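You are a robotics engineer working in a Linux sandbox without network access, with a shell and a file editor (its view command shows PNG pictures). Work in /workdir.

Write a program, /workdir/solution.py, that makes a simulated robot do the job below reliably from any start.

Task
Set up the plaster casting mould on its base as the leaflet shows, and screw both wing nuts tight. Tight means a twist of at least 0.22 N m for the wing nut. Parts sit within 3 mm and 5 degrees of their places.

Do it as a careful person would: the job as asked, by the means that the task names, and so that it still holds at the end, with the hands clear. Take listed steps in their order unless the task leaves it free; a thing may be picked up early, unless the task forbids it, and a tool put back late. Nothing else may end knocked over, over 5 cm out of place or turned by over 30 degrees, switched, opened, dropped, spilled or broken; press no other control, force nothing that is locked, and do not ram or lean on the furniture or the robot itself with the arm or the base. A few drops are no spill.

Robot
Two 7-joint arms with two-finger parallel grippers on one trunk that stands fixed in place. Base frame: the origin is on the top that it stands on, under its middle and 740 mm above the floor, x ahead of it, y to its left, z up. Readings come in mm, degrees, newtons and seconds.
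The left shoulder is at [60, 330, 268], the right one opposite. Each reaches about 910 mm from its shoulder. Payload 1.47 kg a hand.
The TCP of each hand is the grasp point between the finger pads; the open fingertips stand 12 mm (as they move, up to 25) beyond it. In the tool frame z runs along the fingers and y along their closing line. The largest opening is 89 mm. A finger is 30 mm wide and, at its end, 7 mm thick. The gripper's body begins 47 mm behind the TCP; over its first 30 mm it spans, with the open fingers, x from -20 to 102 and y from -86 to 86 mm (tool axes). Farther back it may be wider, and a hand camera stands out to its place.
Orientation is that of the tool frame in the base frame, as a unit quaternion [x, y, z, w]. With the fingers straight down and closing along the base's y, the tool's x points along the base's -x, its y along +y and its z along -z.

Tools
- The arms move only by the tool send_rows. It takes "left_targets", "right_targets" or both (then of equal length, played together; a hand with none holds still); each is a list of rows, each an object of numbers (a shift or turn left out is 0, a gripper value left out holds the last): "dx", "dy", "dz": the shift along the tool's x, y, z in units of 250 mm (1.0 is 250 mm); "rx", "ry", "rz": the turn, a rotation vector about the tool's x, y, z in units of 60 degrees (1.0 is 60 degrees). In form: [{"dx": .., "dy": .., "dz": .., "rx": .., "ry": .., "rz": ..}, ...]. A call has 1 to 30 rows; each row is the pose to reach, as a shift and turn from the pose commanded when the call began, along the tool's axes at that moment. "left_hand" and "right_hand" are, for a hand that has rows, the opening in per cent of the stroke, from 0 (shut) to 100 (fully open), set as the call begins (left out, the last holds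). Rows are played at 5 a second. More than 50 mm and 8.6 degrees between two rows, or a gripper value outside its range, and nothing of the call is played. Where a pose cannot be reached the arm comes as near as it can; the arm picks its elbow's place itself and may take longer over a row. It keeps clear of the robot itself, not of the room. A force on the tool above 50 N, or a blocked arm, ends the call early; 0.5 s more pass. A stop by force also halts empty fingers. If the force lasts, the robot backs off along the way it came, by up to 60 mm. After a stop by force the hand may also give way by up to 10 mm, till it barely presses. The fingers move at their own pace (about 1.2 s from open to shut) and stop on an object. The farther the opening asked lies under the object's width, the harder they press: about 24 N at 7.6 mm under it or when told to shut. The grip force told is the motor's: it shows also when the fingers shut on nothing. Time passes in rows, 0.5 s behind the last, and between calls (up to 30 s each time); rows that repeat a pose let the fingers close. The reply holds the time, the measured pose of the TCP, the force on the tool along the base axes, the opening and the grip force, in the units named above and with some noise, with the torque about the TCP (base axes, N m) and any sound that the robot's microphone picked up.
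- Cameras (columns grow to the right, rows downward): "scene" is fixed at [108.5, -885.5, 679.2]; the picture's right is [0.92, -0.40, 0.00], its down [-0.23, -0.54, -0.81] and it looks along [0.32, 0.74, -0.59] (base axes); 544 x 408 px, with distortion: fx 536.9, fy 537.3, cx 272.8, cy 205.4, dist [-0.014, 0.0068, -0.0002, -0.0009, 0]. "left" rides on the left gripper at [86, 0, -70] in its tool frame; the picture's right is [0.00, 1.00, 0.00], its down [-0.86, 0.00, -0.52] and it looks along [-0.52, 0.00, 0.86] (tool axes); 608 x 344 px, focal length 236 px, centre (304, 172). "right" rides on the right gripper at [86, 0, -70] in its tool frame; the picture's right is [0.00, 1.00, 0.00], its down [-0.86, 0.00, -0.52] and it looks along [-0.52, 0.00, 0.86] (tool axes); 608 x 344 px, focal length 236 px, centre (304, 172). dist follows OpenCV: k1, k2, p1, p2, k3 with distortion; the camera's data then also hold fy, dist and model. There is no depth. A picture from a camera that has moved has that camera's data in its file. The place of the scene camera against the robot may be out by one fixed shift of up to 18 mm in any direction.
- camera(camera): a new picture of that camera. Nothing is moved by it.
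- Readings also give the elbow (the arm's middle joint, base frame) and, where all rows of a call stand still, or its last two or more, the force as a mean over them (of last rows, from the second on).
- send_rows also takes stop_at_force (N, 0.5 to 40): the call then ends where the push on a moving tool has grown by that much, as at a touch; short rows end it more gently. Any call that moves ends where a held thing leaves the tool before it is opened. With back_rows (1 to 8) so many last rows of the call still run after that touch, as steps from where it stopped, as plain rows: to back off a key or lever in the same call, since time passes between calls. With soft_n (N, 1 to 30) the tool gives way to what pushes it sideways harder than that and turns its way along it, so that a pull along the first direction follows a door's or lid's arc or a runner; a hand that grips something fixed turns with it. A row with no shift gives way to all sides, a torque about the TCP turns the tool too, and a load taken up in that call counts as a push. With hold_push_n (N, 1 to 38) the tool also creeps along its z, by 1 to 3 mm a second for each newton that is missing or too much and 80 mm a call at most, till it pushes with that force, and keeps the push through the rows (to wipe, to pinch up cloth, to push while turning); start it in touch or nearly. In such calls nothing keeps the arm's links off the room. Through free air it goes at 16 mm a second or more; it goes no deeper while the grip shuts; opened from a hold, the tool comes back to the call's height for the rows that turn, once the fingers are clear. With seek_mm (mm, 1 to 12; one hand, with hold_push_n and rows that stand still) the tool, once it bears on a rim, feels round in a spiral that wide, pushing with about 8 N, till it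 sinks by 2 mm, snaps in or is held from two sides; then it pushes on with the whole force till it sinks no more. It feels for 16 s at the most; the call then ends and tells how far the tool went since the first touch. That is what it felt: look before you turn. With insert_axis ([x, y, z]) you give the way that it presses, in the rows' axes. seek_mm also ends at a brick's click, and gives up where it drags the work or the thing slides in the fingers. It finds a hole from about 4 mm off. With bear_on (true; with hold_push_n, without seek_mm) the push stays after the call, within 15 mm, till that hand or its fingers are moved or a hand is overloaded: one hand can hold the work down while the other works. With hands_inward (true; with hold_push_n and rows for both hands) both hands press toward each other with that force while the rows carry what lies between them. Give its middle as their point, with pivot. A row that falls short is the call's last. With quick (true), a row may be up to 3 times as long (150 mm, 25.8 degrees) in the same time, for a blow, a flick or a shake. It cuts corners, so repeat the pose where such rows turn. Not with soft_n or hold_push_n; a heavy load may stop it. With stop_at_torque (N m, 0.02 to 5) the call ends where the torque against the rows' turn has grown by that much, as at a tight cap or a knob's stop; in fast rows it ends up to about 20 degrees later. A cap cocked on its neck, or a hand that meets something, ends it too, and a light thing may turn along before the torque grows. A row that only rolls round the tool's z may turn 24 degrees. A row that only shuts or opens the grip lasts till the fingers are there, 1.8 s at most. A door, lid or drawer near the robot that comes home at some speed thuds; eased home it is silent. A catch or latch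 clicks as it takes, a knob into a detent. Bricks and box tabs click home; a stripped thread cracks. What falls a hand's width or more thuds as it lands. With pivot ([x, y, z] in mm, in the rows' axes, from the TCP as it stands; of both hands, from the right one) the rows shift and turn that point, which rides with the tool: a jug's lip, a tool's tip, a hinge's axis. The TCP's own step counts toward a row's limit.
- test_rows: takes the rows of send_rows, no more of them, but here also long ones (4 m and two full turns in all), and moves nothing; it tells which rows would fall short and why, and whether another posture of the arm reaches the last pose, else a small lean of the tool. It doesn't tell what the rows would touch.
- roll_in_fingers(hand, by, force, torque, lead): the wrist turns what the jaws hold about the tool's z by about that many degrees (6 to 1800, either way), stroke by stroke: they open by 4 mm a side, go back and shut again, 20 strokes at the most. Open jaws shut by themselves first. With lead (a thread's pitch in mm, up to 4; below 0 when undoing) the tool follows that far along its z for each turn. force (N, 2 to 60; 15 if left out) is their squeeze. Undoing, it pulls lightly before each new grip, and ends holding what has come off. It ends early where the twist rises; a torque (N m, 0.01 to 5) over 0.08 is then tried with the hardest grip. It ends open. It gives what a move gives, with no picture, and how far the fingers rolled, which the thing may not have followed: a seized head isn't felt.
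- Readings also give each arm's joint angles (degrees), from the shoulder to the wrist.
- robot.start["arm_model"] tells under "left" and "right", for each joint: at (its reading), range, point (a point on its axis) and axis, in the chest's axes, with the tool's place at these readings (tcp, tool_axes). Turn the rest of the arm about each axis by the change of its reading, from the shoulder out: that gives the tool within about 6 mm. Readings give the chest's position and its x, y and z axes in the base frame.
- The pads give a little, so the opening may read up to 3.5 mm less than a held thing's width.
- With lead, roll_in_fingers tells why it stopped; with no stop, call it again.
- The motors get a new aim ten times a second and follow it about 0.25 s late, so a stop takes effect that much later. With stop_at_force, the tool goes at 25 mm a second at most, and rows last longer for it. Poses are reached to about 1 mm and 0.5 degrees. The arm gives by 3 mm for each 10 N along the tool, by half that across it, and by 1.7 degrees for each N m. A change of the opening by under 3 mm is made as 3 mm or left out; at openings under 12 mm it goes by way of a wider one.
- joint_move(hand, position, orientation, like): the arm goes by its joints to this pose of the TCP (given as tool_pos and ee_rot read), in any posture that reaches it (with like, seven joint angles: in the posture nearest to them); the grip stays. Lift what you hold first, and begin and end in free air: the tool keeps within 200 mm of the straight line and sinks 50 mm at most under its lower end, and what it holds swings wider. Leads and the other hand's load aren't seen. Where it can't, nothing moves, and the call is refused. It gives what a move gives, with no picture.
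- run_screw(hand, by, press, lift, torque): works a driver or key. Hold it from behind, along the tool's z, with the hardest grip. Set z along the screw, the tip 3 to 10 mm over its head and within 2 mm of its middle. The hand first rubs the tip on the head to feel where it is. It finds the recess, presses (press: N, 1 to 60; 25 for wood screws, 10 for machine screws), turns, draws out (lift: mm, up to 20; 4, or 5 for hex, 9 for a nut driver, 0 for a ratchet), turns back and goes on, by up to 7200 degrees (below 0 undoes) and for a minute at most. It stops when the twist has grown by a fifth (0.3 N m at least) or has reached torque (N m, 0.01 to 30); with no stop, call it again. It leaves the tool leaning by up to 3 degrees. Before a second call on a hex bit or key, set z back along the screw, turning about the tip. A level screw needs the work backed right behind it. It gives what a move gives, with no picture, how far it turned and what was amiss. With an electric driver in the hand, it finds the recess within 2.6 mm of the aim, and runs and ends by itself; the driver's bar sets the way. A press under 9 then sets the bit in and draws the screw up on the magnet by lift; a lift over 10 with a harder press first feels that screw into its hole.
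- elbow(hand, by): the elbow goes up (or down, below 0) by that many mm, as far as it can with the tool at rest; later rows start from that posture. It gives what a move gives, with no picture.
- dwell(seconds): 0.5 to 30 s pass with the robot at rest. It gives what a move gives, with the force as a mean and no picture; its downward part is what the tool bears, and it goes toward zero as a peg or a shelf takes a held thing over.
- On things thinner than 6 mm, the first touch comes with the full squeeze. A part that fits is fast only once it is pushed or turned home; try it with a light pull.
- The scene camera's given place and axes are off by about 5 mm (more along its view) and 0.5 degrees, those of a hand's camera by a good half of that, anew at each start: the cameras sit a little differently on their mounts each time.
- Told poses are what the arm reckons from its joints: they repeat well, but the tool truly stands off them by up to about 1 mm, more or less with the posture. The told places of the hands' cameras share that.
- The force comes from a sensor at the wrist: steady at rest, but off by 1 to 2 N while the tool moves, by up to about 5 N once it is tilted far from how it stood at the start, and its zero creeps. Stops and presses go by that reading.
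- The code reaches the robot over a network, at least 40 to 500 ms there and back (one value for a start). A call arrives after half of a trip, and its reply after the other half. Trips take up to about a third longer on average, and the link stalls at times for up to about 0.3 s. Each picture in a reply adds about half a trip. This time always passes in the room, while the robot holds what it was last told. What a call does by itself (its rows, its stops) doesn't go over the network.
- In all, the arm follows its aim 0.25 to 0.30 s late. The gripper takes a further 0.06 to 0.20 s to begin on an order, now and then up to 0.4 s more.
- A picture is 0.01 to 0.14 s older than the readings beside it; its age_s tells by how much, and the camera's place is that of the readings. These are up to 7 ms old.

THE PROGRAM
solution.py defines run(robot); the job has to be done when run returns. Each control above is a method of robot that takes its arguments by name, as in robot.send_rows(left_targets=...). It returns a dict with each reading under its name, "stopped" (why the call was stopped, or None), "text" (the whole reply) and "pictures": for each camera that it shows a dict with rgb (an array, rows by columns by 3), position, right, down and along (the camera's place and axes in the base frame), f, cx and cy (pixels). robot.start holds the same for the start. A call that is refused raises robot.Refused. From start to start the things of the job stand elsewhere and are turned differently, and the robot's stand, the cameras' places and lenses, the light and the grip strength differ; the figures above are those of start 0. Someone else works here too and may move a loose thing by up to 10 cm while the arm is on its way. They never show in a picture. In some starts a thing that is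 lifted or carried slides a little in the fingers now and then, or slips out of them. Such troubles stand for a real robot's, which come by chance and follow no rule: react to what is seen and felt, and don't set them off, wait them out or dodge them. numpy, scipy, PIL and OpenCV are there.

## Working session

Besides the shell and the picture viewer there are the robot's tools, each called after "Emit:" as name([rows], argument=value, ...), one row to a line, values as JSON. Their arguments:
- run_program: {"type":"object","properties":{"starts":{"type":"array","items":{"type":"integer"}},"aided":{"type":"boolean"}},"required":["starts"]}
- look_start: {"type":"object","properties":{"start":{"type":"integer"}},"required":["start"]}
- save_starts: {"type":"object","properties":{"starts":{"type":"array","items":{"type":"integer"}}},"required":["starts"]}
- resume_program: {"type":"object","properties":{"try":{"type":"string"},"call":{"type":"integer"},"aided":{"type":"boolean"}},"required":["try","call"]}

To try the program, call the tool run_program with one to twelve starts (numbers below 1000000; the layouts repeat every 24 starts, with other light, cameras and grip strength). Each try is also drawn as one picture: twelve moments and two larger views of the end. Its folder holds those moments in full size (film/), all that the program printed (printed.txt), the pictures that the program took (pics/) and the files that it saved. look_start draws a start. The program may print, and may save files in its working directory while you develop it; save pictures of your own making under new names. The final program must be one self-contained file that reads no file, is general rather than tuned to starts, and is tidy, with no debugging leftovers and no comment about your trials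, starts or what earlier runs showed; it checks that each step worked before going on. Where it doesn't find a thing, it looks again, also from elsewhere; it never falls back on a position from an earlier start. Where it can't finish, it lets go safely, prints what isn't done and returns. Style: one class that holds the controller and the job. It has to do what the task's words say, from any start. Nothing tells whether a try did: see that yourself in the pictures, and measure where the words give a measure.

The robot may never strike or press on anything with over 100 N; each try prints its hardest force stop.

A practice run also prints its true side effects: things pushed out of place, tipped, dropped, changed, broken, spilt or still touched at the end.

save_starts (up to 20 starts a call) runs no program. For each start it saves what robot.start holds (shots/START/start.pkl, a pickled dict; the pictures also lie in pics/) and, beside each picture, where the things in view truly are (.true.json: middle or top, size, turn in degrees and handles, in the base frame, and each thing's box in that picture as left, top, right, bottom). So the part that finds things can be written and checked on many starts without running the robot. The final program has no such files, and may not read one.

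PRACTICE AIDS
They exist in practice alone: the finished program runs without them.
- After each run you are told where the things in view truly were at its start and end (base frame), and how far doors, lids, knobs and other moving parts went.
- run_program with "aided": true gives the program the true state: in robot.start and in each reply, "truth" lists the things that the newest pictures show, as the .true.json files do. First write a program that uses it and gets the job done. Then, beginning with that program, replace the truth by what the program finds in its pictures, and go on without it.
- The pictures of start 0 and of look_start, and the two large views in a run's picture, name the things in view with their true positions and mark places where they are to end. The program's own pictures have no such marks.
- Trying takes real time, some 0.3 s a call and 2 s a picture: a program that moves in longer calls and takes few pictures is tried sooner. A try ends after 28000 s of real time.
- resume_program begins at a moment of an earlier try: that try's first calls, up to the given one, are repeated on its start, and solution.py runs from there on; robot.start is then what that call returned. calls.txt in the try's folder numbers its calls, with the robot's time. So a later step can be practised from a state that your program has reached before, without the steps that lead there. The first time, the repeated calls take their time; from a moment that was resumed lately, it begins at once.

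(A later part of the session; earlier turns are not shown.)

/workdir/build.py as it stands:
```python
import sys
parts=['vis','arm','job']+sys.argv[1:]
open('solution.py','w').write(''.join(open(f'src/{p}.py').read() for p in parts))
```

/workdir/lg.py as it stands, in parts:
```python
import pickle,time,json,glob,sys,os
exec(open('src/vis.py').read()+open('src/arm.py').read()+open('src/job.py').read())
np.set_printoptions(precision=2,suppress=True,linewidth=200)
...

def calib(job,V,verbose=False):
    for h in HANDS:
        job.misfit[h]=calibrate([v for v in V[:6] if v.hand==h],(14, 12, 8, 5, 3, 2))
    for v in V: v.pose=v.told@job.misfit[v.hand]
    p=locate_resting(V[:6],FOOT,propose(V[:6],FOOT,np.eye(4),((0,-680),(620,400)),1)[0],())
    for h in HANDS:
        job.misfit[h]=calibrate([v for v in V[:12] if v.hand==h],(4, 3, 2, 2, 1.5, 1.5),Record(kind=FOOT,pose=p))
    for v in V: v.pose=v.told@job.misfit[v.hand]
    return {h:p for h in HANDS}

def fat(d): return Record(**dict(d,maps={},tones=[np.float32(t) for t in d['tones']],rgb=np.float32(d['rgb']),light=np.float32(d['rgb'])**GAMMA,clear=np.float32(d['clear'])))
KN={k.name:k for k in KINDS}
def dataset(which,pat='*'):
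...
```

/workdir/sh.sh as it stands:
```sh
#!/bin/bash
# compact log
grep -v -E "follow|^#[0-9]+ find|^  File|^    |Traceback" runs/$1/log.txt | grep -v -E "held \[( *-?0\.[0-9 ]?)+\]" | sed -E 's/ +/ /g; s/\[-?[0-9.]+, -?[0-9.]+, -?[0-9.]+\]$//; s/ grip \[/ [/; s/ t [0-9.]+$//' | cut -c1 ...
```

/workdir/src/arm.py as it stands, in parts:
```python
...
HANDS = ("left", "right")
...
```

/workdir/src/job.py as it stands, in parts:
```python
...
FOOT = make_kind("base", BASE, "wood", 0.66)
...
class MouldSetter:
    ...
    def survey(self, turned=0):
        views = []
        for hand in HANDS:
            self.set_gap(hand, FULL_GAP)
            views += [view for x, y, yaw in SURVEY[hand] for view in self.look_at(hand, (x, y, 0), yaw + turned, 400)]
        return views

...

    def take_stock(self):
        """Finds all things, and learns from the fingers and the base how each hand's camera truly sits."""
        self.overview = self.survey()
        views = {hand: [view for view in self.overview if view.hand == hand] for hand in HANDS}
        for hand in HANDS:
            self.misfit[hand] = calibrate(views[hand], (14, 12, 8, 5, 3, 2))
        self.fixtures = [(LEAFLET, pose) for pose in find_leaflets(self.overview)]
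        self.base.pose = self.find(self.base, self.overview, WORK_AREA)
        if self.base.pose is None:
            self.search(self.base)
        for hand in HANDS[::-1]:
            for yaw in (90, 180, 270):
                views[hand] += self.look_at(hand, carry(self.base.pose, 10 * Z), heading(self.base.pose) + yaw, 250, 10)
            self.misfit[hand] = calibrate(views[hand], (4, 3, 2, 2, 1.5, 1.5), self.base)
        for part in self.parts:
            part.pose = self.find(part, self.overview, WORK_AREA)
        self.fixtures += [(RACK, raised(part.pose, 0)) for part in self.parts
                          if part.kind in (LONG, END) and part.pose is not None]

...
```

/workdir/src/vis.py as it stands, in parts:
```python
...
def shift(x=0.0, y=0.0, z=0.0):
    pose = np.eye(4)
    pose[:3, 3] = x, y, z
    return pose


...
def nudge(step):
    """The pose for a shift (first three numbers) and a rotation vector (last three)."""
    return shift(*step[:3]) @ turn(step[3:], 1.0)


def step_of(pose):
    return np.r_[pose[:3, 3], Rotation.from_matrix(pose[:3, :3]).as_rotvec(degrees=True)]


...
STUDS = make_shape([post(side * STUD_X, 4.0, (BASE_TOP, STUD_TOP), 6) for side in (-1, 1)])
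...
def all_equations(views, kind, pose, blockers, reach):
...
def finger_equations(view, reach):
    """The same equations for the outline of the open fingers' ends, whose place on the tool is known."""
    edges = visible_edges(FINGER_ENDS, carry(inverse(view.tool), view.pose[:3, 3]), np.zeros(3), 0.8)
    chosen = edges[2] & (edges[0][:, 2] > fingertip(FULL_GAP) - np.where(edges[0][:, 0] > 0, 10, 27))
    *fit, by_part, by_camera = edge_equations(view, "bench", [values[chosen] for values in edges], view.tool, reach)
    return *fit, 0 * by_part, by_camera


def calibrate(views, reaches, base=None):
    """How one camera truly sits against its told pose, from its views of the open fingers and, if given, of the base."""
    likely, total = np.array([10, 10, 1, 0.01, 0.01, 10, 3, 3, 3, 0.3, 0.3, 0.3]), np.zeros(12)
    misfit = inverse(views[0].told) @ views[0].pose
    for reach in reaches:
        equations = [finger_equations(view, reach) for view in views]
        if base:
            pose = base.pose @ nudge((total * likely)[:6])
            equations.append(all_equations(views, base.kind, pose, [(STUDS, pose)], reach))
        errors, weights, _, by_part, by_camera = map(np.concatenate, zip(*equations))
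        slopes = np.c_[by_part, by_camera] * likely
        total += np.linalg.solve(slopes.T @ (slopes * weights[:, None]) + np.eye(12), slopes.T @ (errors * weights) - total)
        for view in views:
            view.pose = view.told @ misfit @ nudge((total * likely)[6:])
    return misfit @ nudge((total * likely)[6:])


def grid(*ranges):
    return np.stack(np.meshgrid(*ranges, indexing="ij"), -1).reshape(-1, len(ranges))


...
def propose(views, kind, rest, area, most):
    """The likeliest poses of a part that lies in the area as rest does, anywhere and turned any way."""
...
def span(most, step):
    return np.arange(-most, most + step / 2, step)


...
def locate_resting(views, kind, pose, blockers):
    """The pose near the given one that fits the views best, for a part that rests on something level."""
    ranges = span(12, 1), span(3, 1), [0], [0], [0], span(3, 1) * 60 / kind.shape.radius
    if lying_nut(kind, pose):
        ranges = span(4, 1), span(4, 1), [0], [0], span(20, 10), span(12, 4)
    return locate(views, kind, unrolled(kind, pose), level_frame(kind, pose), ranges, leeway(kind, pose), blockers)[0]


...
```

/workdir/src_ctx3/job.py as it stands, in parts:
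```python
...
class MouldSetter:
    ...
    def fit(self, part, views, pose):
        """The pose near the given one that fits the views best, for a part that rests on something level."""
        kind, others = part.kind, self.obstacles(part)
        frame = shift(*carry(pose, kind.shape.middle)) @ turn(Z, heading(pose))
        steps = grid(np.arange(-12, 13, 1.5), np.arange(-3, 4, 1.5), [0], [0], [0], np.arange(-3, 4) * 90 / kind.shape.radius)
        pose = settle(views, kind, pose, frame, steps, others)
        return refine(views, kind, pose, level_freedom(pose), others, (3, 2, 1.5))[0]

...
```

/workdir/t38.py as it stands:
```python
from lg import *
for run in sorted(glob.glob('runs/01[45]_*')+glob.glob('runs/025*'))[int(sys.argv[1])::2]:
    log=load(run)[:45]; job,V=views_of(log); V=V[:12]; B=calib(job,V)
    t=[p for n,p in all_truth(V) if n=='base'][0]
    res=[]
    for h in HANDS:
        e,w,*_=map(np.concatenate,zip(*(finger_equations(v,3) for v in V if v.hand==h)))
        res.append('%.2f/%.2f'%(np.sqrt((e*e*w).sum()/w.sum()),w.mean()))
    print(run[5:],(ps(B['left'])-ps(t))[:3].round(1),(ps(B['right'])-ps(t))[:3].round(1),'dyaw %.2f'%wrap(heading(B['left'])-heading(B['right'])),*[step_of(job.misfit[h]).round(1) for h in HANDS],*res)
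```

```bash
cd /workdir; python - <<'E'
import re
s=open('src/vis.py').read()
a=s.index('def calibrate('); b=s.index('def grid(')
s=s[:a]+'''def calibrate(views, misfit, reaches, base=None):
    """Fits how one camera truly sits against its told pose to its views of the open fingers and, if given, of the base.

    Also tells how sharply the views then show the edges in their places."""
    likely = np.array([10, 10, 1, 0.01, 0.01, 10, 3, 3, 3, 0.3, 0.3, 0.3])
    total = np.r_[np.zeros(6), step_of(misfit)] / likely
    for reach in reaches:
        for view in views:
            view.pose = view.told @ nudge((total * likely)[6:])
        equations = [finger_equations(view, reach) for view in views]
        if base:
            pose = base.pose @ nudge((total * likely)[:6])
            equations.append(all_equations(views, base.kind, pose, [(STUDS, pose)], reach))
        errors, weights, sharp, by_part, by_camera = map(np.concatenate, zip(*equations))
        slopes = np.c_[by_part, by_camera] * likely
        total += np.linalg.solve(slopes.T @ (slopes * weights[:, None]) + np.eye(12), slopes.T @ (errors * weights) - total)
    return nudge((total * likely)[6:]), sharp.mean()


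'''+s[b:]
open('src/vis.py','w').write(s)
s=open('src/job.py').read()
s=s.replace('''        for hand in HANDS:
            self.misfit[hand] = calibrate(views[hand], (14, 12, 8, 5, 3, 2))
''','''        for hand in HANDS:
            self.adjust(hand, views[hand], [shift(*guess) for guess in grid(*[span(4, 4)] * 3)], (7, 5, 3, 2, 2))
''')
s=s.replace('''            self.misfit[hand] = calibrate(views[hand], (4, 3, 2, 2, 1.5, 1.5), self.base)
''','''            self.adjust(hand, views[hand], [self.misfit[hand]], (4, 3, 2, 2, 1.5, 1.5, 1.5), self.base)
''')
s=s.replace('''    def take_stock(self):''','''    def adjust(self, hand, views, guesses, reaches, base=None):
        """Calibrates the hand's camera, keeping the sharpest of the fits that the guesses lead to."""
        self.misfit[hand] = max((calibrate(views, guess, reaches, base) for guess in guesses), key=lambda fit: fit[1])[0]
        for view in views:
            view.pose = view.told @ self.misfit[hand]

    def take_stock(self):''')
open('src/job.py','w').write(s)
s=open('lg.py').read()
a=s.index('def calib('); b=s.index('def fat(')
s=s[:a]+'''def calib(job,V,verbose=False):
    for h in HANDS:
        job.adjust(h,[v for v in V[:6] if v.hand==h],[shift(*guess) for guess in grid(*[span(4, 4)] * 3)], (7, 5, 3, 2, 2))
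    if verbose: print(*[step_of(job.misfit[h]).round(1) for h in HANDS])
    for v in V: v.pose=v.told@job.misfit[v.hand]
    p=locate_resting(V[:6],FOOT,propose(V[:6],FOOT,np.eye(4),((0,-680),(620,400)),1)[0],())
    for h in HANDS:
        job.adjust(h,[v for v in V[:12] if v.hand==h],[job.misfit[h]],(4, 3, 2, 2, 1.5, 1.5, 1.5),Record(kind=FOOT,pose=p))
    for v in V: v.pose=v.told@job.misfit[v.hand]
    return {h:p for h in HANDS}

'''+s[b:]
open('lg.py','w').write(s)
E
time (python t38.py 0 > /tmp/a0 & python t38.py 1 > /tmp/a1; wait); cat /tmp/a0 /tmp/a1
```

```text
014_start0 [-1.   0.5 -0. ] [-1.   0.5 -0. ] dyaw 0.00 [-0.5  2.7  5.2  0.   0.2 -0.1] [-0.7 -0.3 -0.3  0.  -0.1 -0.2] 0.28/0.38 0.20/0.49
014_start17 [-1.4 -2.5  0.1] [-1.4 -2.5  0.1] dyaw 0.00 [ 1.2 -1.9 -1.4  0.1 -0.  -0.1] [-0.5  2.  -2.2  0.2 -0.2  0.4] 0.25/0.41 0.26/0.45
015_start25 [0.2 0.9 0. ] [0.2 0.9 0. ] dyaw 0.00 [ 0.5  0.9 -5.9  0.1  0.1 -0.2] [-2.4 -2.4  0.3 -0.1  0.3 -0. ] 0.25/0.43 0.25/0.43
015_start29 [-0.5  1.2  0.1] [-0.5  1.2  0.1] dyaw 0.00 [-0.1  1.8 -2.9 -0.1 -0.3 -0.4] [0.6 1.8 0.5 0.1 0.1 0.3] 0.26/0.38 0.30/0.41
015_start34 [-2.3 -1.  -0. ] [-2.3 -1.  -0. ] dyaw 0.00 [-0.5  1.  -2.1  0.1 -0.3  0.1] [ 1.2  0.7 -1.5  0.2 -0.3  0.1] 0.27/0.39 0.23/0.47
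015_start42 [0.  2.5 0. ] [0.  2.5 0. ] dyaw 0.00 [ 1.4  0.5 -1.2  0.4  0.2  0. ] [-3.  -3.9 -0.3 -0.   0.1 -0.2] 0.24/0.40 0.22/0.46
015_start44 [ 3.6 -0.6 -0. ] [ 3.6 -0.6 -0. ] dyaw 0.00 [ 3.9 -0.3  3.6  0.  -0.2 -0. ] [-2.5 -2.5  4.  -0.3  0.5 -0.1] 0.22/0.46 0.24/0.46
025_start1 [0.5 0.8 0.1] [0.5 0.8 0.1] dyaw 0.00 [-2.   3.3  5.  -0.   0.2  0.3] [-2.1 -1.6 -5.3 -0.1  0.1  0.1] 0.26/0.43 0.31/0.41
025_start5 [-2.2 -1.4 -0. ] [-2.2 -1.4 -0. ] dyaw 0.00 [ 1.  -1.2 -3.1 -0.  -0.1  0.1] [-0.5 -0.8  1.4  0.2 -0.2 -0. ] 0.24/0.46 0.28/0.44
014_start15 [ 0.8 -1.   0. ] [ 0.8 -1.   0. ] dyaw 0.00 [-2.5 -0.6 -2.  -0.2  0.2  0.2] [ 1.4 -0.3  2.6 -0.1 -0.4  0. ] 0.26/0.40 0.21/0.45
014_start8 [-1.2 -0.9  0. ] [-1.2 -0.9  0. ] dyaw 0.00 [-1.   3.1 -0.9 -0.  -0.1 -0.2] [-2.6  2.1  4.8  0.  -0.4  0.2] 0.22/0.40 0.23/0.45
015_start27 [-0.2 -0.6 -0. ] [-0.2 -0.6 -0. ] dyaw 0.00 [ 2.   2.  -1.3 -0.2  0.2  0.1] [-0.9 -0.4 -1.4 -0.1 -0.3  0.3] 0.21/0.45 0.32/0.40
015_start30 [ 0.5  0.3 -0. ] [ 0.5  0.3 -0. ] dyaw 0.00 [-0.8 -2.2 -3.1 -0.3  0.3  0.4] [ 2.3  2.4 -3.   0.  -0.1 -0. ] 0.28/0.40 0.30/0.42
015_start38 [-0.5  0.2  0. ] [-0.5  0.2  0. ] dyaw 0.00 [-0.6  1.5  0.2  0.1 -0.2 -0.3] [ 1.4  0.7  0.5 -0.1  0.1 -0.1] 0.24/0.42 0.23/0.44
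015_start43 [ 0.6 -1.5 -0. ] [ 0.6 -1.5 -0. ] dyaw 0.00 [-1.1  0.8 -2.1 -0.1 -0.2 -0.1] [ 1.8 -0.3 -3.6 -0.  -0.1  0. ] 0.25/0.45 0.23/0.44
015_start46 [-0.7  2.   0. ] [-0.7  2.   0. ] dyaw 0.00 [-3.  -0.6 -6.1  0.2  0.4  0.1] [-2.2  0.7 -1.9  0.2 -0.1 -0.1] 0.23/0.43 0.24/0.44
025_start12 [-0.   0.5  0. ] [-0.   0.5  0. ] dyaw 0.00 [-2.9  1.4 -1.1  0.2 -0.1 -0.1] [ 2.3  2.4 -1.5  0.  -0.  -0.1] 0.23/0.44 0.24/0.44
025_start8 [-1.5 -0.9  0.1] [-1.5 -0.9  0.1] dyaw 0.00 [-1.   3.2 -0.9  0.  -0.1 -0.2] [-2.7  2.1  4.7  0.  -0.3  0.1] 0.24/0.39 0.25/0.43
real	0m38.777s
user	1m14.551s
sys	0m0.801s
```

```bash
cd /workdir; rm -f data/stock_*.pk; python build.py dev main
```

```text
(no output)
```

Emit:
run_program(starts=[12,8], aided=true)

```text
start 12: the program ran to its end; ended at 1144 s after 649 calls; force stops 0; side effects: none; picture: runs/026_start12/film.png
truly, at the start (base frame, mm): mould base middle [238.0, -119.0, 44.0], turned -95.0 degrees; pink bead mould middle [278.0, 67.0, 10.0], turned -2.0 degrees; blue dentil mould middle [225.0, 188.0, 10.0], turned 167.0 degrees; long board middle [417.0, -115.0, 31.0], turned -90.0 degrees; long board middle [457.0, -115.0, 31.0], turned -90.0 degrees; long board middle [497.0, -115.0, 31.0], turned -90.0 degrees; end board middle [280.0, -304.0, 28.0], turned 0.0 degrees; clamp block middle [379.0, -397.0, 27.0], turned 124.0 degrees; end board middle [280.0, -346.0, 28.0], turned 0.0 degrees; clamp block middle [452.0, -249.0, 27.0], turned 163.0 degrees; wing nut middle [484.0, 117.0, 8.0], turned 160.0 degrees; wing nut middle [419.0, 33.0, 8.0], turned 124.0 degrees; mould leaflet middle [624.0, -115.0, 133.0], turned -90.0 degrees
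truly, at the end (base frame, mm): mould base middle [236.0, -113.0, 44.0], turned -95.0 degrees; pink bead mould middle [207.0, -110.0, 28.0], turned -95.0 degrees; blue dentil mould middle [265.0, -116.0, 28.0], turned -95.0 degrees; long board middle [236.0, -113.0, 38.0], turned 85.0 degrees; long board middle [294.0, -118.0, 38.0], turned 85.0 degrees; long board middle [178.0, -109.0, 38.0], turned 85.0 degrees; end board middle [230.0, -183.0, 40.0], turned -5.0 degrees; clamp block middle [228.0, -210.0, 45.0], turned 85.0 degrees; end board middle [242.0, -44.0, 40.0], turned 175.0 degrees; clamp block middle [244.0, -17.0, 45.0], turned -94.0 degrees; wing nut middle [226.0, -225.0, 82.0], turned -79.0 degrees; wing nut middle [245.0, -2.0, 86.0], turned -98.0 degrees; switch leaflet middle [624.0, 540.0, 133.0], turned -90.0 degrees
END t 1143.8 real 899 cpu 128 setbacks 2

start 8: the program ran to its end; ended at 1205 s after 577 calls; force stops 0; side effects: none; picture: runs/026_start8/film.png
truly, at the start (base frame, mm): mould base middle [273.0, -283.0, 44.0], turned -91.0 degrees; pink bead mould middle [469.0, -55.0, 10.0], turned 107.0 degrees; blue dentil mould middle [224.0, -21.0, 10.0], turned -25.0 degrees; long board middle [417.0, -265.0, 31.0], turned -90.0 degrees; long board middle [457.0, -265.0, 31.0], turned -90.0 degrees; long board middle [497.0, -265.0, 31.0], turned -90.0 degrees; end board middle [280.0, -454.0, 28.0], turned 0.0 degrees; clamp block middle [265.0, -554.0, 27.0], turned -23.0 degrees; end board middle [280.0, -496.0, 28.0], turned 0.0 degrees; clamp block middle [481.0, -499.0, 27.0], turned -140.0 degrees; wing nut middle [298.0, 70.0, 8.0], turned -43.0 degrees; wing nut middle [357.0, 63.0,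 8.0], turned -129.0 degrees; dimmer knob middle [320.0, 140.0, 7.0], turned -90.0 degrees; dimmer knob middle [320.0, 194.0, 7.0], turned -90.0 degrees; mould leaflet middle [624.0, -265.0, 133.0], turned -90.0 degrees
truly, at the end (base frame, mm): mould base middle [272.0, -283.0, 44.0], turned -92.0 degrees; pink bead mould middle [243.0, -282.0, 28.0], turned -92.0 degrees; blue dentil mould middle [301.0, -285.0, 28.0], turned 88.0 degrees; long board middle [272.0, -283.0, 38.0], turned -92.0 degrees; long board middle [330.0, -286.0, 38.0], turned -92.0 degrees; long board middle [214.0, -281.0, 38.0], turned -92.0 degrees; end board middle [274.0, -213.0, 40.0], turned -2.0 degrees; clamp block middle [276.0, -187.0, 45.0], turned -92.0 degrees; end board middle [269.0, -354.0, 40.0], turned -2.0 degrees; clamp block middle [268.0, -380.0, 45.0], turned 87.0 degrees; wing nut middle [267.0, -395.0, 82.0], turned -145.0 degrees; wing nut middle [277.0, -172.0, 82.0], turned 164.0 degrees; grid frame middle [363.0, 394.0, 4.0], turned -90.0 degrees; cover plate middle [447.0, 387.0, 10.0], turned -90.0 degrees; dimmer module middle [359.0, 602.0, 22.0], turned -90.0 degrees; dimmer knob middle [320.0, 194.0, 7.0], turned -90.0 degrees
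END t 1204.6 real 901 cpu 124 setbacks 1
```

```bash
cd /workdir; ./sh.sh 026_start12 400 | head -14; grep -n "TAKE wing" runs/026_start12/log.txt; awk '/TAKE wing/{f=1} f' runs/026_start12/log.txt | cut -c1-200 | head -150
```

```text
TAKE blue mould left [-0. 0. 25. 0. -0. 0.] gap 69 cost 6.2 | #48 peck -0.3  | #52 OK[-0.7 0.5 0.3 -0. 0.1 -0.1] q0.73
TAKE pink mould left [ 0. -0. 31. 0. -0. 180.] gap 69 cost 12.9 | #68 peck 2.2  | #72 OK[ 1.3 0.7 0.2 0. -0.1 0.1] q0.69
TAKE long board left [ 0. -0. 54. 0. -0. 180.] gap 31 cost 6.4 | #86 held [-0.3 0.1 1.4 -0. -0.9 0.1] | #88 peck -0.9  | #91 OK[ 2.1 0.3 1.7 -0. -0.1 -0.1] q0.49
TAKE long board left [-0. 0. 54. 0. -0. 0.] gap 31 cost 6.5 | #103 held [ 1. -0. 0. -0. -0. 0.] | #105 held [-0.7 0. 1.5 0. -0.9 -0.1] | #109 peck -0.7  | #112 OK[-0.6 -0.1 -0.6 0. -0.3 0. ] q0.49
TAKE long board left [ 0. -0. 54. 0. -0. 180.] gap 31 cost 5.4 | #130 peck 0.0  | #133 OK[-0.2 0.2 0.5 0. -0.3 0.1] q0.51
TAKE end board right [ 29. -0. 49. 0. -0. 180.] gap 31 cost 10.7 | #146 held [-1.2 0. 0.7 0. 0.6 0. ] | #152 peck -0.0  | #155 OK[ 0.6 -0.2 -0. -0. 0.2 0.1] q0.55
TAKE end board right [ 29. -0. 49. 0. -0. 180.] gap 31 cost 9.7 | #169 held [ 0.3 -0. 0.1 -0. 1.1 0.1] | #171 peck 20.3  | #172 firm 19.4  | #176 peck 21.4  | #177 firm 20.9  | #183 peck 0.7  | #186 OK[-1. 0.2 -0.2 0. -0.1 -0. ] q0.53
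TAKE clamp right [ 6. 0. 59. 0. -0. 0.] gap 46 cost 6.7 | #202 peck 0.8  | #205 OK[ 0.1 -0.3 0.8 -0.1 0.1 0.3] q0.69
TAKE clamp right [ 6. 0. 59. 0. -0. 0.] gap 46 cost 5.6 | #221 peck 70.0  | #225 peck 70.7  | #229 peck 0.6  | #232 OK[ 0.7 0.5 -0.2 0. -0.4 0.1] q0.75
TAKE wing nut right [ -0. 17. 17. -69. 69. 69.] gap 58 cost 9.1 | #244 held [ 0.8 -0.2 -1.1 -0. -0.4 0.6] |  #247 t=519.3 send_rows ['the right forearm leant on something, up to 20 N'] | Setback: something is in the hand's way |  #248 t=521.1 send_rows ['the right forearm leant on something, up to 19 N']
TAKE wing nut left [ -0. 17. 17. -69. 69. 69.] gap 58 cost 9.8 | #268 held [-0.1 -0.4 -0. 0. 0. -1. ] | #270 held [ 0.8 0.4 -0.7 0. -0.2 -1.3]
TAKE wing nut right [-0. 0. 27. 0. -0. 0.] gap 38 cost 9.4
TAKE wing nut right [-0. 0. 27. 0. -0. 0.] gap 38 cost 8.4 | #288 held [-0.3 0. -1. -0. 0.2 -0.9] | #292 peck 1.4  | #293 started [ 228.3 -231. 105. -35.9] [-2.1, -1.4, 4.0] [0.04, 0.01, 0.02] 16.0 | #293 pulled [ 228.3 -231. 105. -35.9] [-2.1, -1.4, 4.0] [0.04, 0.01, 0.02] 16.0 | #300 twist [0.01 0.01 0.01 0.01] | #302 started [ 228. -231. 103. -34.6] [1.0, -3.9, 3.5] [-0.05, -0.06, 0.02] 16.0 | 
117:TAKE wing nut right grip [ -0.  17.  17. -69.  69.  69.] gap 58 cost 9.1
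127:TAKE wing nut left grip [ -0.  17.  17. -69.  69.  69.] gap 58 cost 9.8
132:TAKE wing nut right grip [-0.  0. 27.  0. -0.  0.] gap 38 cost 9.4
134:TAKE wing nut right grip [-0.  0. 27.  0. -0.  0.] gap 38 cost 8.4
179:TAKE wing nut right grip [ -0.  17.  17. -69.  69.  69.] gap 58 cost 6.8
189:TAKE wing nut left grip [ -0.  17.  17. -69.  69.  69.] gap 58 cost 7.9
194:TAKE wing nut left grip [  0.  -0.  27.   0.  -0. 180.] gap 38 cost 5.5
196:TAKE wing nut left grip [  0.  -0.  27.   0.  -0. 180.] gap 38 cost 5.5
TAKE wing nut right grip [ -0.  17.  17. -69.  69.  69.] gap 58 cost 9.1
#236    follow [480.5 107.3   7.9 160.3] -0.00 wing nut [0.79 0.78 0.52]
#238    follow [480.9 107.5   7.9 161.3] -0.03 wing nut [0.75 0.75 0.39]
#244 held [ 0.8 -0.2 -1.1 -0.  -0.4  0.6]
#246 held [ 0.   0.2  0.  -0.   0.   0.1]
   #247 t=519.3 send_rows ['the right forearm leant on something, up to 20 N']
Setback: something is in the hand's way
   #248 t=521.1 send_rows ['the right forearm leant on something, up to 19 N']
#250 held [ 0.1 -0.3  0.   0.  -0.  -0. ]
#252 held [-0.1  0.1  0.   0.  -0.   0.4]
TAKE wing nut left grip [ -0.  17.  17. -69.  69.  69.] gap 58 cost 9.8
#260    follow [482.2 107.    7.9 158.5] 0.05 wing nut [0.77 0.74 0.43]
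#262    follow [481.9 107.3   7.9 157.5] 0.01 wing nut [0.72 0.7  0.35]
#268 held [-0.1 -0.4 -0.   0.   0.  -1. ]
#270 held [ 0.8  0.4 -0.7  0.  -0.2 -1.3]
TAKE wing nut right grip [-0.  0. 27.  0. -0.  0.] gap 38 cost 9.4
#278    follow [ 399.9  195.1    0.  -157.3] 0.32 wing nut [0.73 0.54 0.54]
TAKE wing nut right grip [-0.  0. 27.  0. -0.  0.] gap 38 cost 8.4
#280    follow [ 399.8  195.1    0.  -158.6] -0.01 wing nut [0.69 0.69 0.55]
#282    follow [ 399.9  195.1    0.  -158.3] 0.01 wing nut [0.72 0.72 0.6 ]
#288 held [-0.3  0.  -1.  -0.   0.2 -0.9]
#288    follow [ 237.1 -118.1    0.    85.2] 0.00 base [0.79 0.18 0.15]
#290 held [ 0. -0. -0.  0.  0.  0.]
#290    follow [ 237.3 -118.1    0.    85.2] -0.01 base [0.79 0.23 0.22]
#292 peck short 1.4 [-0.1, -0.1, 0.3]
#293 started [ 228.3 -231.   105.   -35.9] [-2.1, -1.4, 4.0] [0.04, 0.01, 0.02] 16.0
#293 pulled [ 228.3 -231.   105.   -35.9] [-2.1, -1.4, 4.0] [0.04, 0.01, 0.02] 16.0
#300 twist [0.01 0.01 0.01 0.01]
#302 started [ 228.  -231.   103.   -34.6] [1.0, -3.9, 3.5] [-0.05, -0.06, 0.02] 16.0
#303 pulled [ 227.3 -231.   103.2  -34.8] [0.1, 0.0, -0.1] [0.01, 0.01, 0.01] 16.0
#310 twist [0. 0. 0. 0.]
#312 stroke [ 227.2 -229.7  104.6  -35. ] [-2.3, 2.1, 0.0] [0.1, 0.08, 0.03] 16.0
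#317 stroke [ 227.4 -229.8  102.9  -34.7] [0.4, -0.7, 0.6] [0.02, 0.04, 0.04] 16.0
#322 stroke [ 227.3 -229.9  102.   -35.3] [-2.9, 1.7, 0.7] [0.08, 0.02, 0.04] 16.0
#327 stroke [ 227.  -229.8  101.8  -34.9] [-3.2, 2.3, 0.6] [0.0, 0.1, 0.04] 16.0
#332 stroke [ 227.3 -229.6  100.9  -34.7] [0.5, 0.6, 0.1] [0.02, 0.01, -0.03] 16.0
#337 stroke [ 227.2 -230.2  100.9  -35. ] [-0.8, -1.2, 0.7] [0.1, 0.05, -0.01] 16.0
#342 stroke [ 227.3 -229.9  100.   -35. ] [-1.1, 1.2, 0.3] [0.09, 0.05, -0.02] 16.0
#347 stroke [ 227.1 -229.9   99.8  -34.7] [-0.5, -0.5, 0.3] [0.06, 0.03, 0.01] 16.0
#352 stroke [ 227.4 -229.9   99.7  -34.9] [-0.3, -1.3, 0.5] [0.06, -0.01, -0.03] 16.0
#357 stroke [ 227.3 -229.8   98.5  -34.8] [-0.6, -0.4, 0.1] [0.05, 0.06, 0.01] 16.0
#362 stroke [ 227.4 -230.4   98.8  135.5] [1.4, -0.3, 0.2] [0.02, 0.09, -0.05] 15.2
#366 twist [-0.01 -0.04 -0.03  0.  ]
#366 fine [ 227.4 -230.4   98.8  135.7] [0.5, 0.0, 0.0] [0.11, -0.09, 0.0] 15.2
#371 twist [-0.05 -0.03 -0.06 -0.07]
#371 fine [ 227.3 -230.4   98.8  127.8] [0.0, -0.7, 0.5] [0.07, 0.1, -0.07] 15.2
#376 twist [-0.04  0.    0.04  0.11]
#376 fine [ 227.3 -230.4   98.8  119.6] [-0.1, 1.1, 0.1] [0.01, -0.08, 0.11] 15.2
#381 twist [-0.01  0.03  0.15 -0.02]
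#381 fine [ 227.2 -230.4   98.7  111.9] [0.3, -0.7, 0.3] [0.1, 0.11, -0.02] 15.2
#386 twist [0.22 0.11 0.17 0.11]
#386 fine [ 227.1 -230.4   98.7  104. ] [0.7, 0.7, 0.1] [-0.01, 0.04, 0.11] 15.2
#391 twist [0.23 0.19 0.11 0.14]
#391 fine [ 227.1 -230.3   98.7   96.2] [0.0, 0.0, 0.0] [0.12, 0.03, 0.14] 15.2
#396 twist [0.24 0.23 0.37 0.3 ]
#396 fine [ 227.  -230.3   98.7   88.4] [-0.5, 0.0, 0.3] [0.06, -0.1, 0.3] 15.2
#401 twist [0.3  0.35 0.41 0.26]
#401 fine [ 226.9 -230.3   98.7   85.4] [0.2, -0.2, 0.4] [0.15, 0.0, 0.26] 15.2
#406 twist [0.37 0.29 0.19 0.31]
#406 fine [ 226.7 -230.2   98.7   82.1] [0.1, 0.1, -0.1] [0.0, 0.02, 0.31] 15.2
#411 twist [0.39 0.52 0.41 0.35]
#411 fine [ 227.  -230.6   98.7   79.4] [-2.3, 1.8, 0.7] [0.14, 0.2, 0.35] 15.2
TAKE wing nut right grip [ -0.  17.  17. -69.  69.  69.] gap 58 cost 6.8
#416    follow [410.2  27.9   8.5 123.2] -0.00 wing nut [0.76 0.74 0.53]
#418    follow [410.5  28.3   8.5 122.7] -0.01 wing nut [0.77 0.74 0.48]
#424 held [-0.2 -0.  -0.   0.   0.  -1. ]
#426 held [ 0.1 -0.  -0.   0.   0.  -0.5]
   #427 t=829.4 send_rows ['the right forearm leant on something, up to 9 N']
Setback: something is in the hand's way
   #428 t=831.1 send_rows ['the right forearm leant on something, up to 9 N']
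#430 held [ 0.1 -0.1  0.   0.   0.   0.4]
#432 held [ 0.  -0.   0.  -0.   0.  -0.5]
TAKE wing nut left grip [ -0.  17.  17. -69.  69.  69.] gap 58 cost 7.9
#440    follow [410.9  27.4   8.5 121.8] -0.01 wing nut [0.71 0.7  0.5 ]
#442    follow [411.3  27.2   8.5 123. ] 0.18 wing nut [0.76 0.75 0.38]
#448 held [-0.1 -0.3 -0.2 -0.   0.9 -1. ]
#450 held [ 0.  -0.1 -0.   0.  -0.  -1. ]
TAKE wing nut left grip [  0.  -0.  27.   0.  -0. 180.] gap 38 cost 5.5
#457    follow [ 404.2  103.7   -0.  -164.1] 0.26 wing nut [0.67 0.66 0.38]
TAKE wing nut left grip [  0.  -0.  27.   0.  -0. 180.] gap 38 cost 5.5
#459    follow [ 404.3  104.2   -0.  -163.1] 0.00 wing nut [0.7 0.7 0.4]
#461    follow [ 404.2  104.4   -0.  -162.5] 0.02 wing nut [0.75 0.75 0.41]
#467 held [ 0.5  0.1 -0.  -0.  -0.   0.2]
#467    follow [ 235.7 -118.8    0.    85. ] -0.00 base [0.77 0.3  0.29]
#469 held [ 0.  0. -0. -0. -0. -0.]
#469    follow [ 235.5 -118.9    0.    85.1] -0.01 base [0.76 0.28 0.23]
#471 peck short 0.5 [1.6, -0.6, 0.3]
#472 started [245.3  -7.3 105.  -94.9] [1.7, 0.5, 2.5] [-0.04, 0.2, 0.05] 16.0
#472 pulled [245.3  -7.3 105.  -94.9] [1.7, 0.5, 2.5] [-0.04, 0.2, 0.05] 16.0
#479 twist [0.02 0.02 0.01 0.02]
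#481 started [245.2  -8.8 103.2 -95.3] [-2.0, -4.1, 3.5] [-0.11, 0.15, 0.05] 16.0
#482 pulled [245.1  -7.7 103.3 -95.3] [1.2, -3.5, -0.4] [-0.06, 0.13, 0.05] 16.0
#489 twist [0.02 0.02 0.02 0.03]
#491 stroke [244.5  -4.1 104.1 -94.5] [-0.6, -1.5, -0.6] [-0.08, 0.06, 0.02] 16.0
#496 stroke [246.2  -1.2 102.9 -94.6] [1.3, 4.9, 0.7] [-0.02, 0.05, 0.05] 16.0
#500 twist [0.04 0.03 0.03 0.01]
#500 fine [246.2  -1.3 102.8 -94.6] [1.2, 4.7, 1.1] [0.03, -0.01, 0.01] 16.0
#505 twist [0.04 0.02 0.01 0.  ]
#505 fine [ 246.3   -1.6  102.8 -102.7] [1.3, 4.7, 0.9] [0.07, -0.01, 0.0] 16.0
#510 twist [0.06 0.05 0.05 0.04]
#510 fine [ 246.4   -1.7  102.7 -110.8] [2.8, 3.2, 0.2] [0.04, 0.04, 0.04] 16.0
#515 twist [0.05 0.03 0.04 0.04]
#515 fine [ 246.4   -1.8  102.5 -118.5] [2.8, 3.0, -0.1] [0.08, 0.15, 0.04] 16.0
#520 twist [0.05 0.04 0.01 0.02]
#520 fine [ 246.5   -2.   102.5 -126.5] [2.6, 2.9, -0.2] [0.09, 0.11, 0.02] 16.0
#525 twist [ 0.03  0.03 -0.01  0.02]
#525 fine [ 246.4   -2.3  102.6 -134.7] [2.8, 2.9, -0.5] [0.12, 0.12, 0.02] 16.0
#530 twist [0.03 0.01 0.01 0.03]
#530 fine [ 246.3   -2.4  102.6 -142.6] [2.3, 2.3, -0.3] [0.09, 0.11, 0.03] 16.0
#535 twist [0.04 0.02 0.02 0.  ]
#535 fine [ 246.3   -2.6  102.5 -150.7] [2.4, 2.2, -0.3] [0.12, 0.1, 0.0] 16.0
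#540 twist [ 0.02  0.01 -0.02 -0.02]
#540 fine [ 246.2   -2.6  102.5 -158.4] [2.1, 2.9, 0.0] [-0.06, 0.01, -0.02] 16.0
#545 twist [0.05 0.04 0.05 0.04]
#545 fine [ 246.1   -2.9  102.5 -166.3] [2.1, 2.6, -0.4] [-0.05, 0.02, 0.04] 16.0
#550 twist [ 0.01 -0.02 -0.01 -0.01]
#550 fine [ 245.9   -3.   102.5 -174.7] [2.3, 2.8, -0.3] [-0.05, 0.07, -0.01] 16.0
#555 twist [0.04 0.01 0.02 0.01]
#555 fine [245.8  -3.2 102.4 177.2] [2.7, 2.3, -0.4] [0.13, 0.06, 0.01] 16.0
#560 twist [ 0.04  0.02  0.02 -0.01]
#560 fine [245.7  -3.2 102.4 169.2] [3.2, -1.2, -0.3] [0.06, 0.07, -0.01] 16.0
#565 twist [ 0.01 -0.02 -0.02 -0.01]
#565 fine [245.6  -3.2 102.4 161.5] [0.6, 0.7, -0.4] [-0.11, 0.13, -0.01] 16.0
#570 twist [0.02 0.02 0.01 0.02]
#570 fine [245.6  -3.3 102.4 153.7] [0.6, 0.0, -0.2] [-0.02, 0.11, 0.02] 16.0
#575 twist [0.03 0.02 0.02 0.02]
#575 fine [245.5  -3.3 102.4 145.7] [0.7, -0.3, -0.4] [-0.04, 0.1, 0.02] 16.0
#580 twist [ 0.   -0.01 -0.02  0.01]
#580 fine [245.5  -3.4 102.3 137.3] [0.9, 0.1, -0.3] [-0.06, 0.12, 0.01] 16.0
#585 twist [0.03 0.02 0.01 0.01]
#585 fine [245.4  -3.4 102.3 129.7] [0.6, -0.1, -0.6] [-0.05, 0.07, 0.01] 16.0
#590 twist [0.01 0.02 0.01 0.  ]
#590 fine [245.5  -3.4 102.3 121.7] [1.0, 0.0, -0.6] [-0.02, 0.12, 0.0] 16.0
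#595 twist [-0.02 -0.02 -0.01 -0.02]
#595 fine [245.6  -2.8 102.7 113.4] [0.9, -1.0, -0.4] [-0.03, 0.11, -0.02] 16.0
#600 twist [0.02 0.01 0.02 0.03]
#600 fine [245.3  -2.5 102.7 105.7] [1.4, 3.7, -0.6] [0.06, 0.03, 0.03] 16.0
#605 twist [ 0.01 -0.01 -0.02 -0.01]
#605 fine [245.4  -2.6 102.7  97.4] [-0.4, 2.4, -0.5] [0.03, 0.11, -0.01] 16.0
#610 twist [0.03 0.03 0.03 0.02]
#610 fine [245.4  -2.6 102.6  89.7] [1.3, 0.4, -0.5] [-0.03, 0.1, 0.02] 16.0
#615 twist [ 0.04  0.01  0.   -0.01]
#615 fine [245.3  -2.4 102.5  81.2] [0.2, 2.6, -0.2] [0.01, 0.1, -0.01] 16.0
#620 twist [ 0.01  0.01  0.   -0.02]
#620 fine [246.2  -2.1 102.5  73.5] [1.6, 2.8, -0.2] [0.0, 0.21, -0.02] 15.6
   #621 t=1110.3 send_rows ['left hand out of reach, approached as far as the arm can: row 2 (row 2: joint 7 at its end (1 is at the shoulder); short by 0.0 mm and 3.0 degrees)']
#625 twist [ 0.04  0.01 -0.01 -0.01]
#625 fine [245.5  -2.6 102.5  68.4] [2.2, 0.1, -0.3] [-0.06, 0.22, -0.01] 15.6
   #626 t=1115.3 send_rows ['left hand out of reach, approached as far as the arm can: row 1 (row 1: joint 7 at its end (1 is at the shoulder); short by 0.0 mm and 4.0 degrees)']
#630 twist [-0.01 -0.01 -0.01 -0.01]
```

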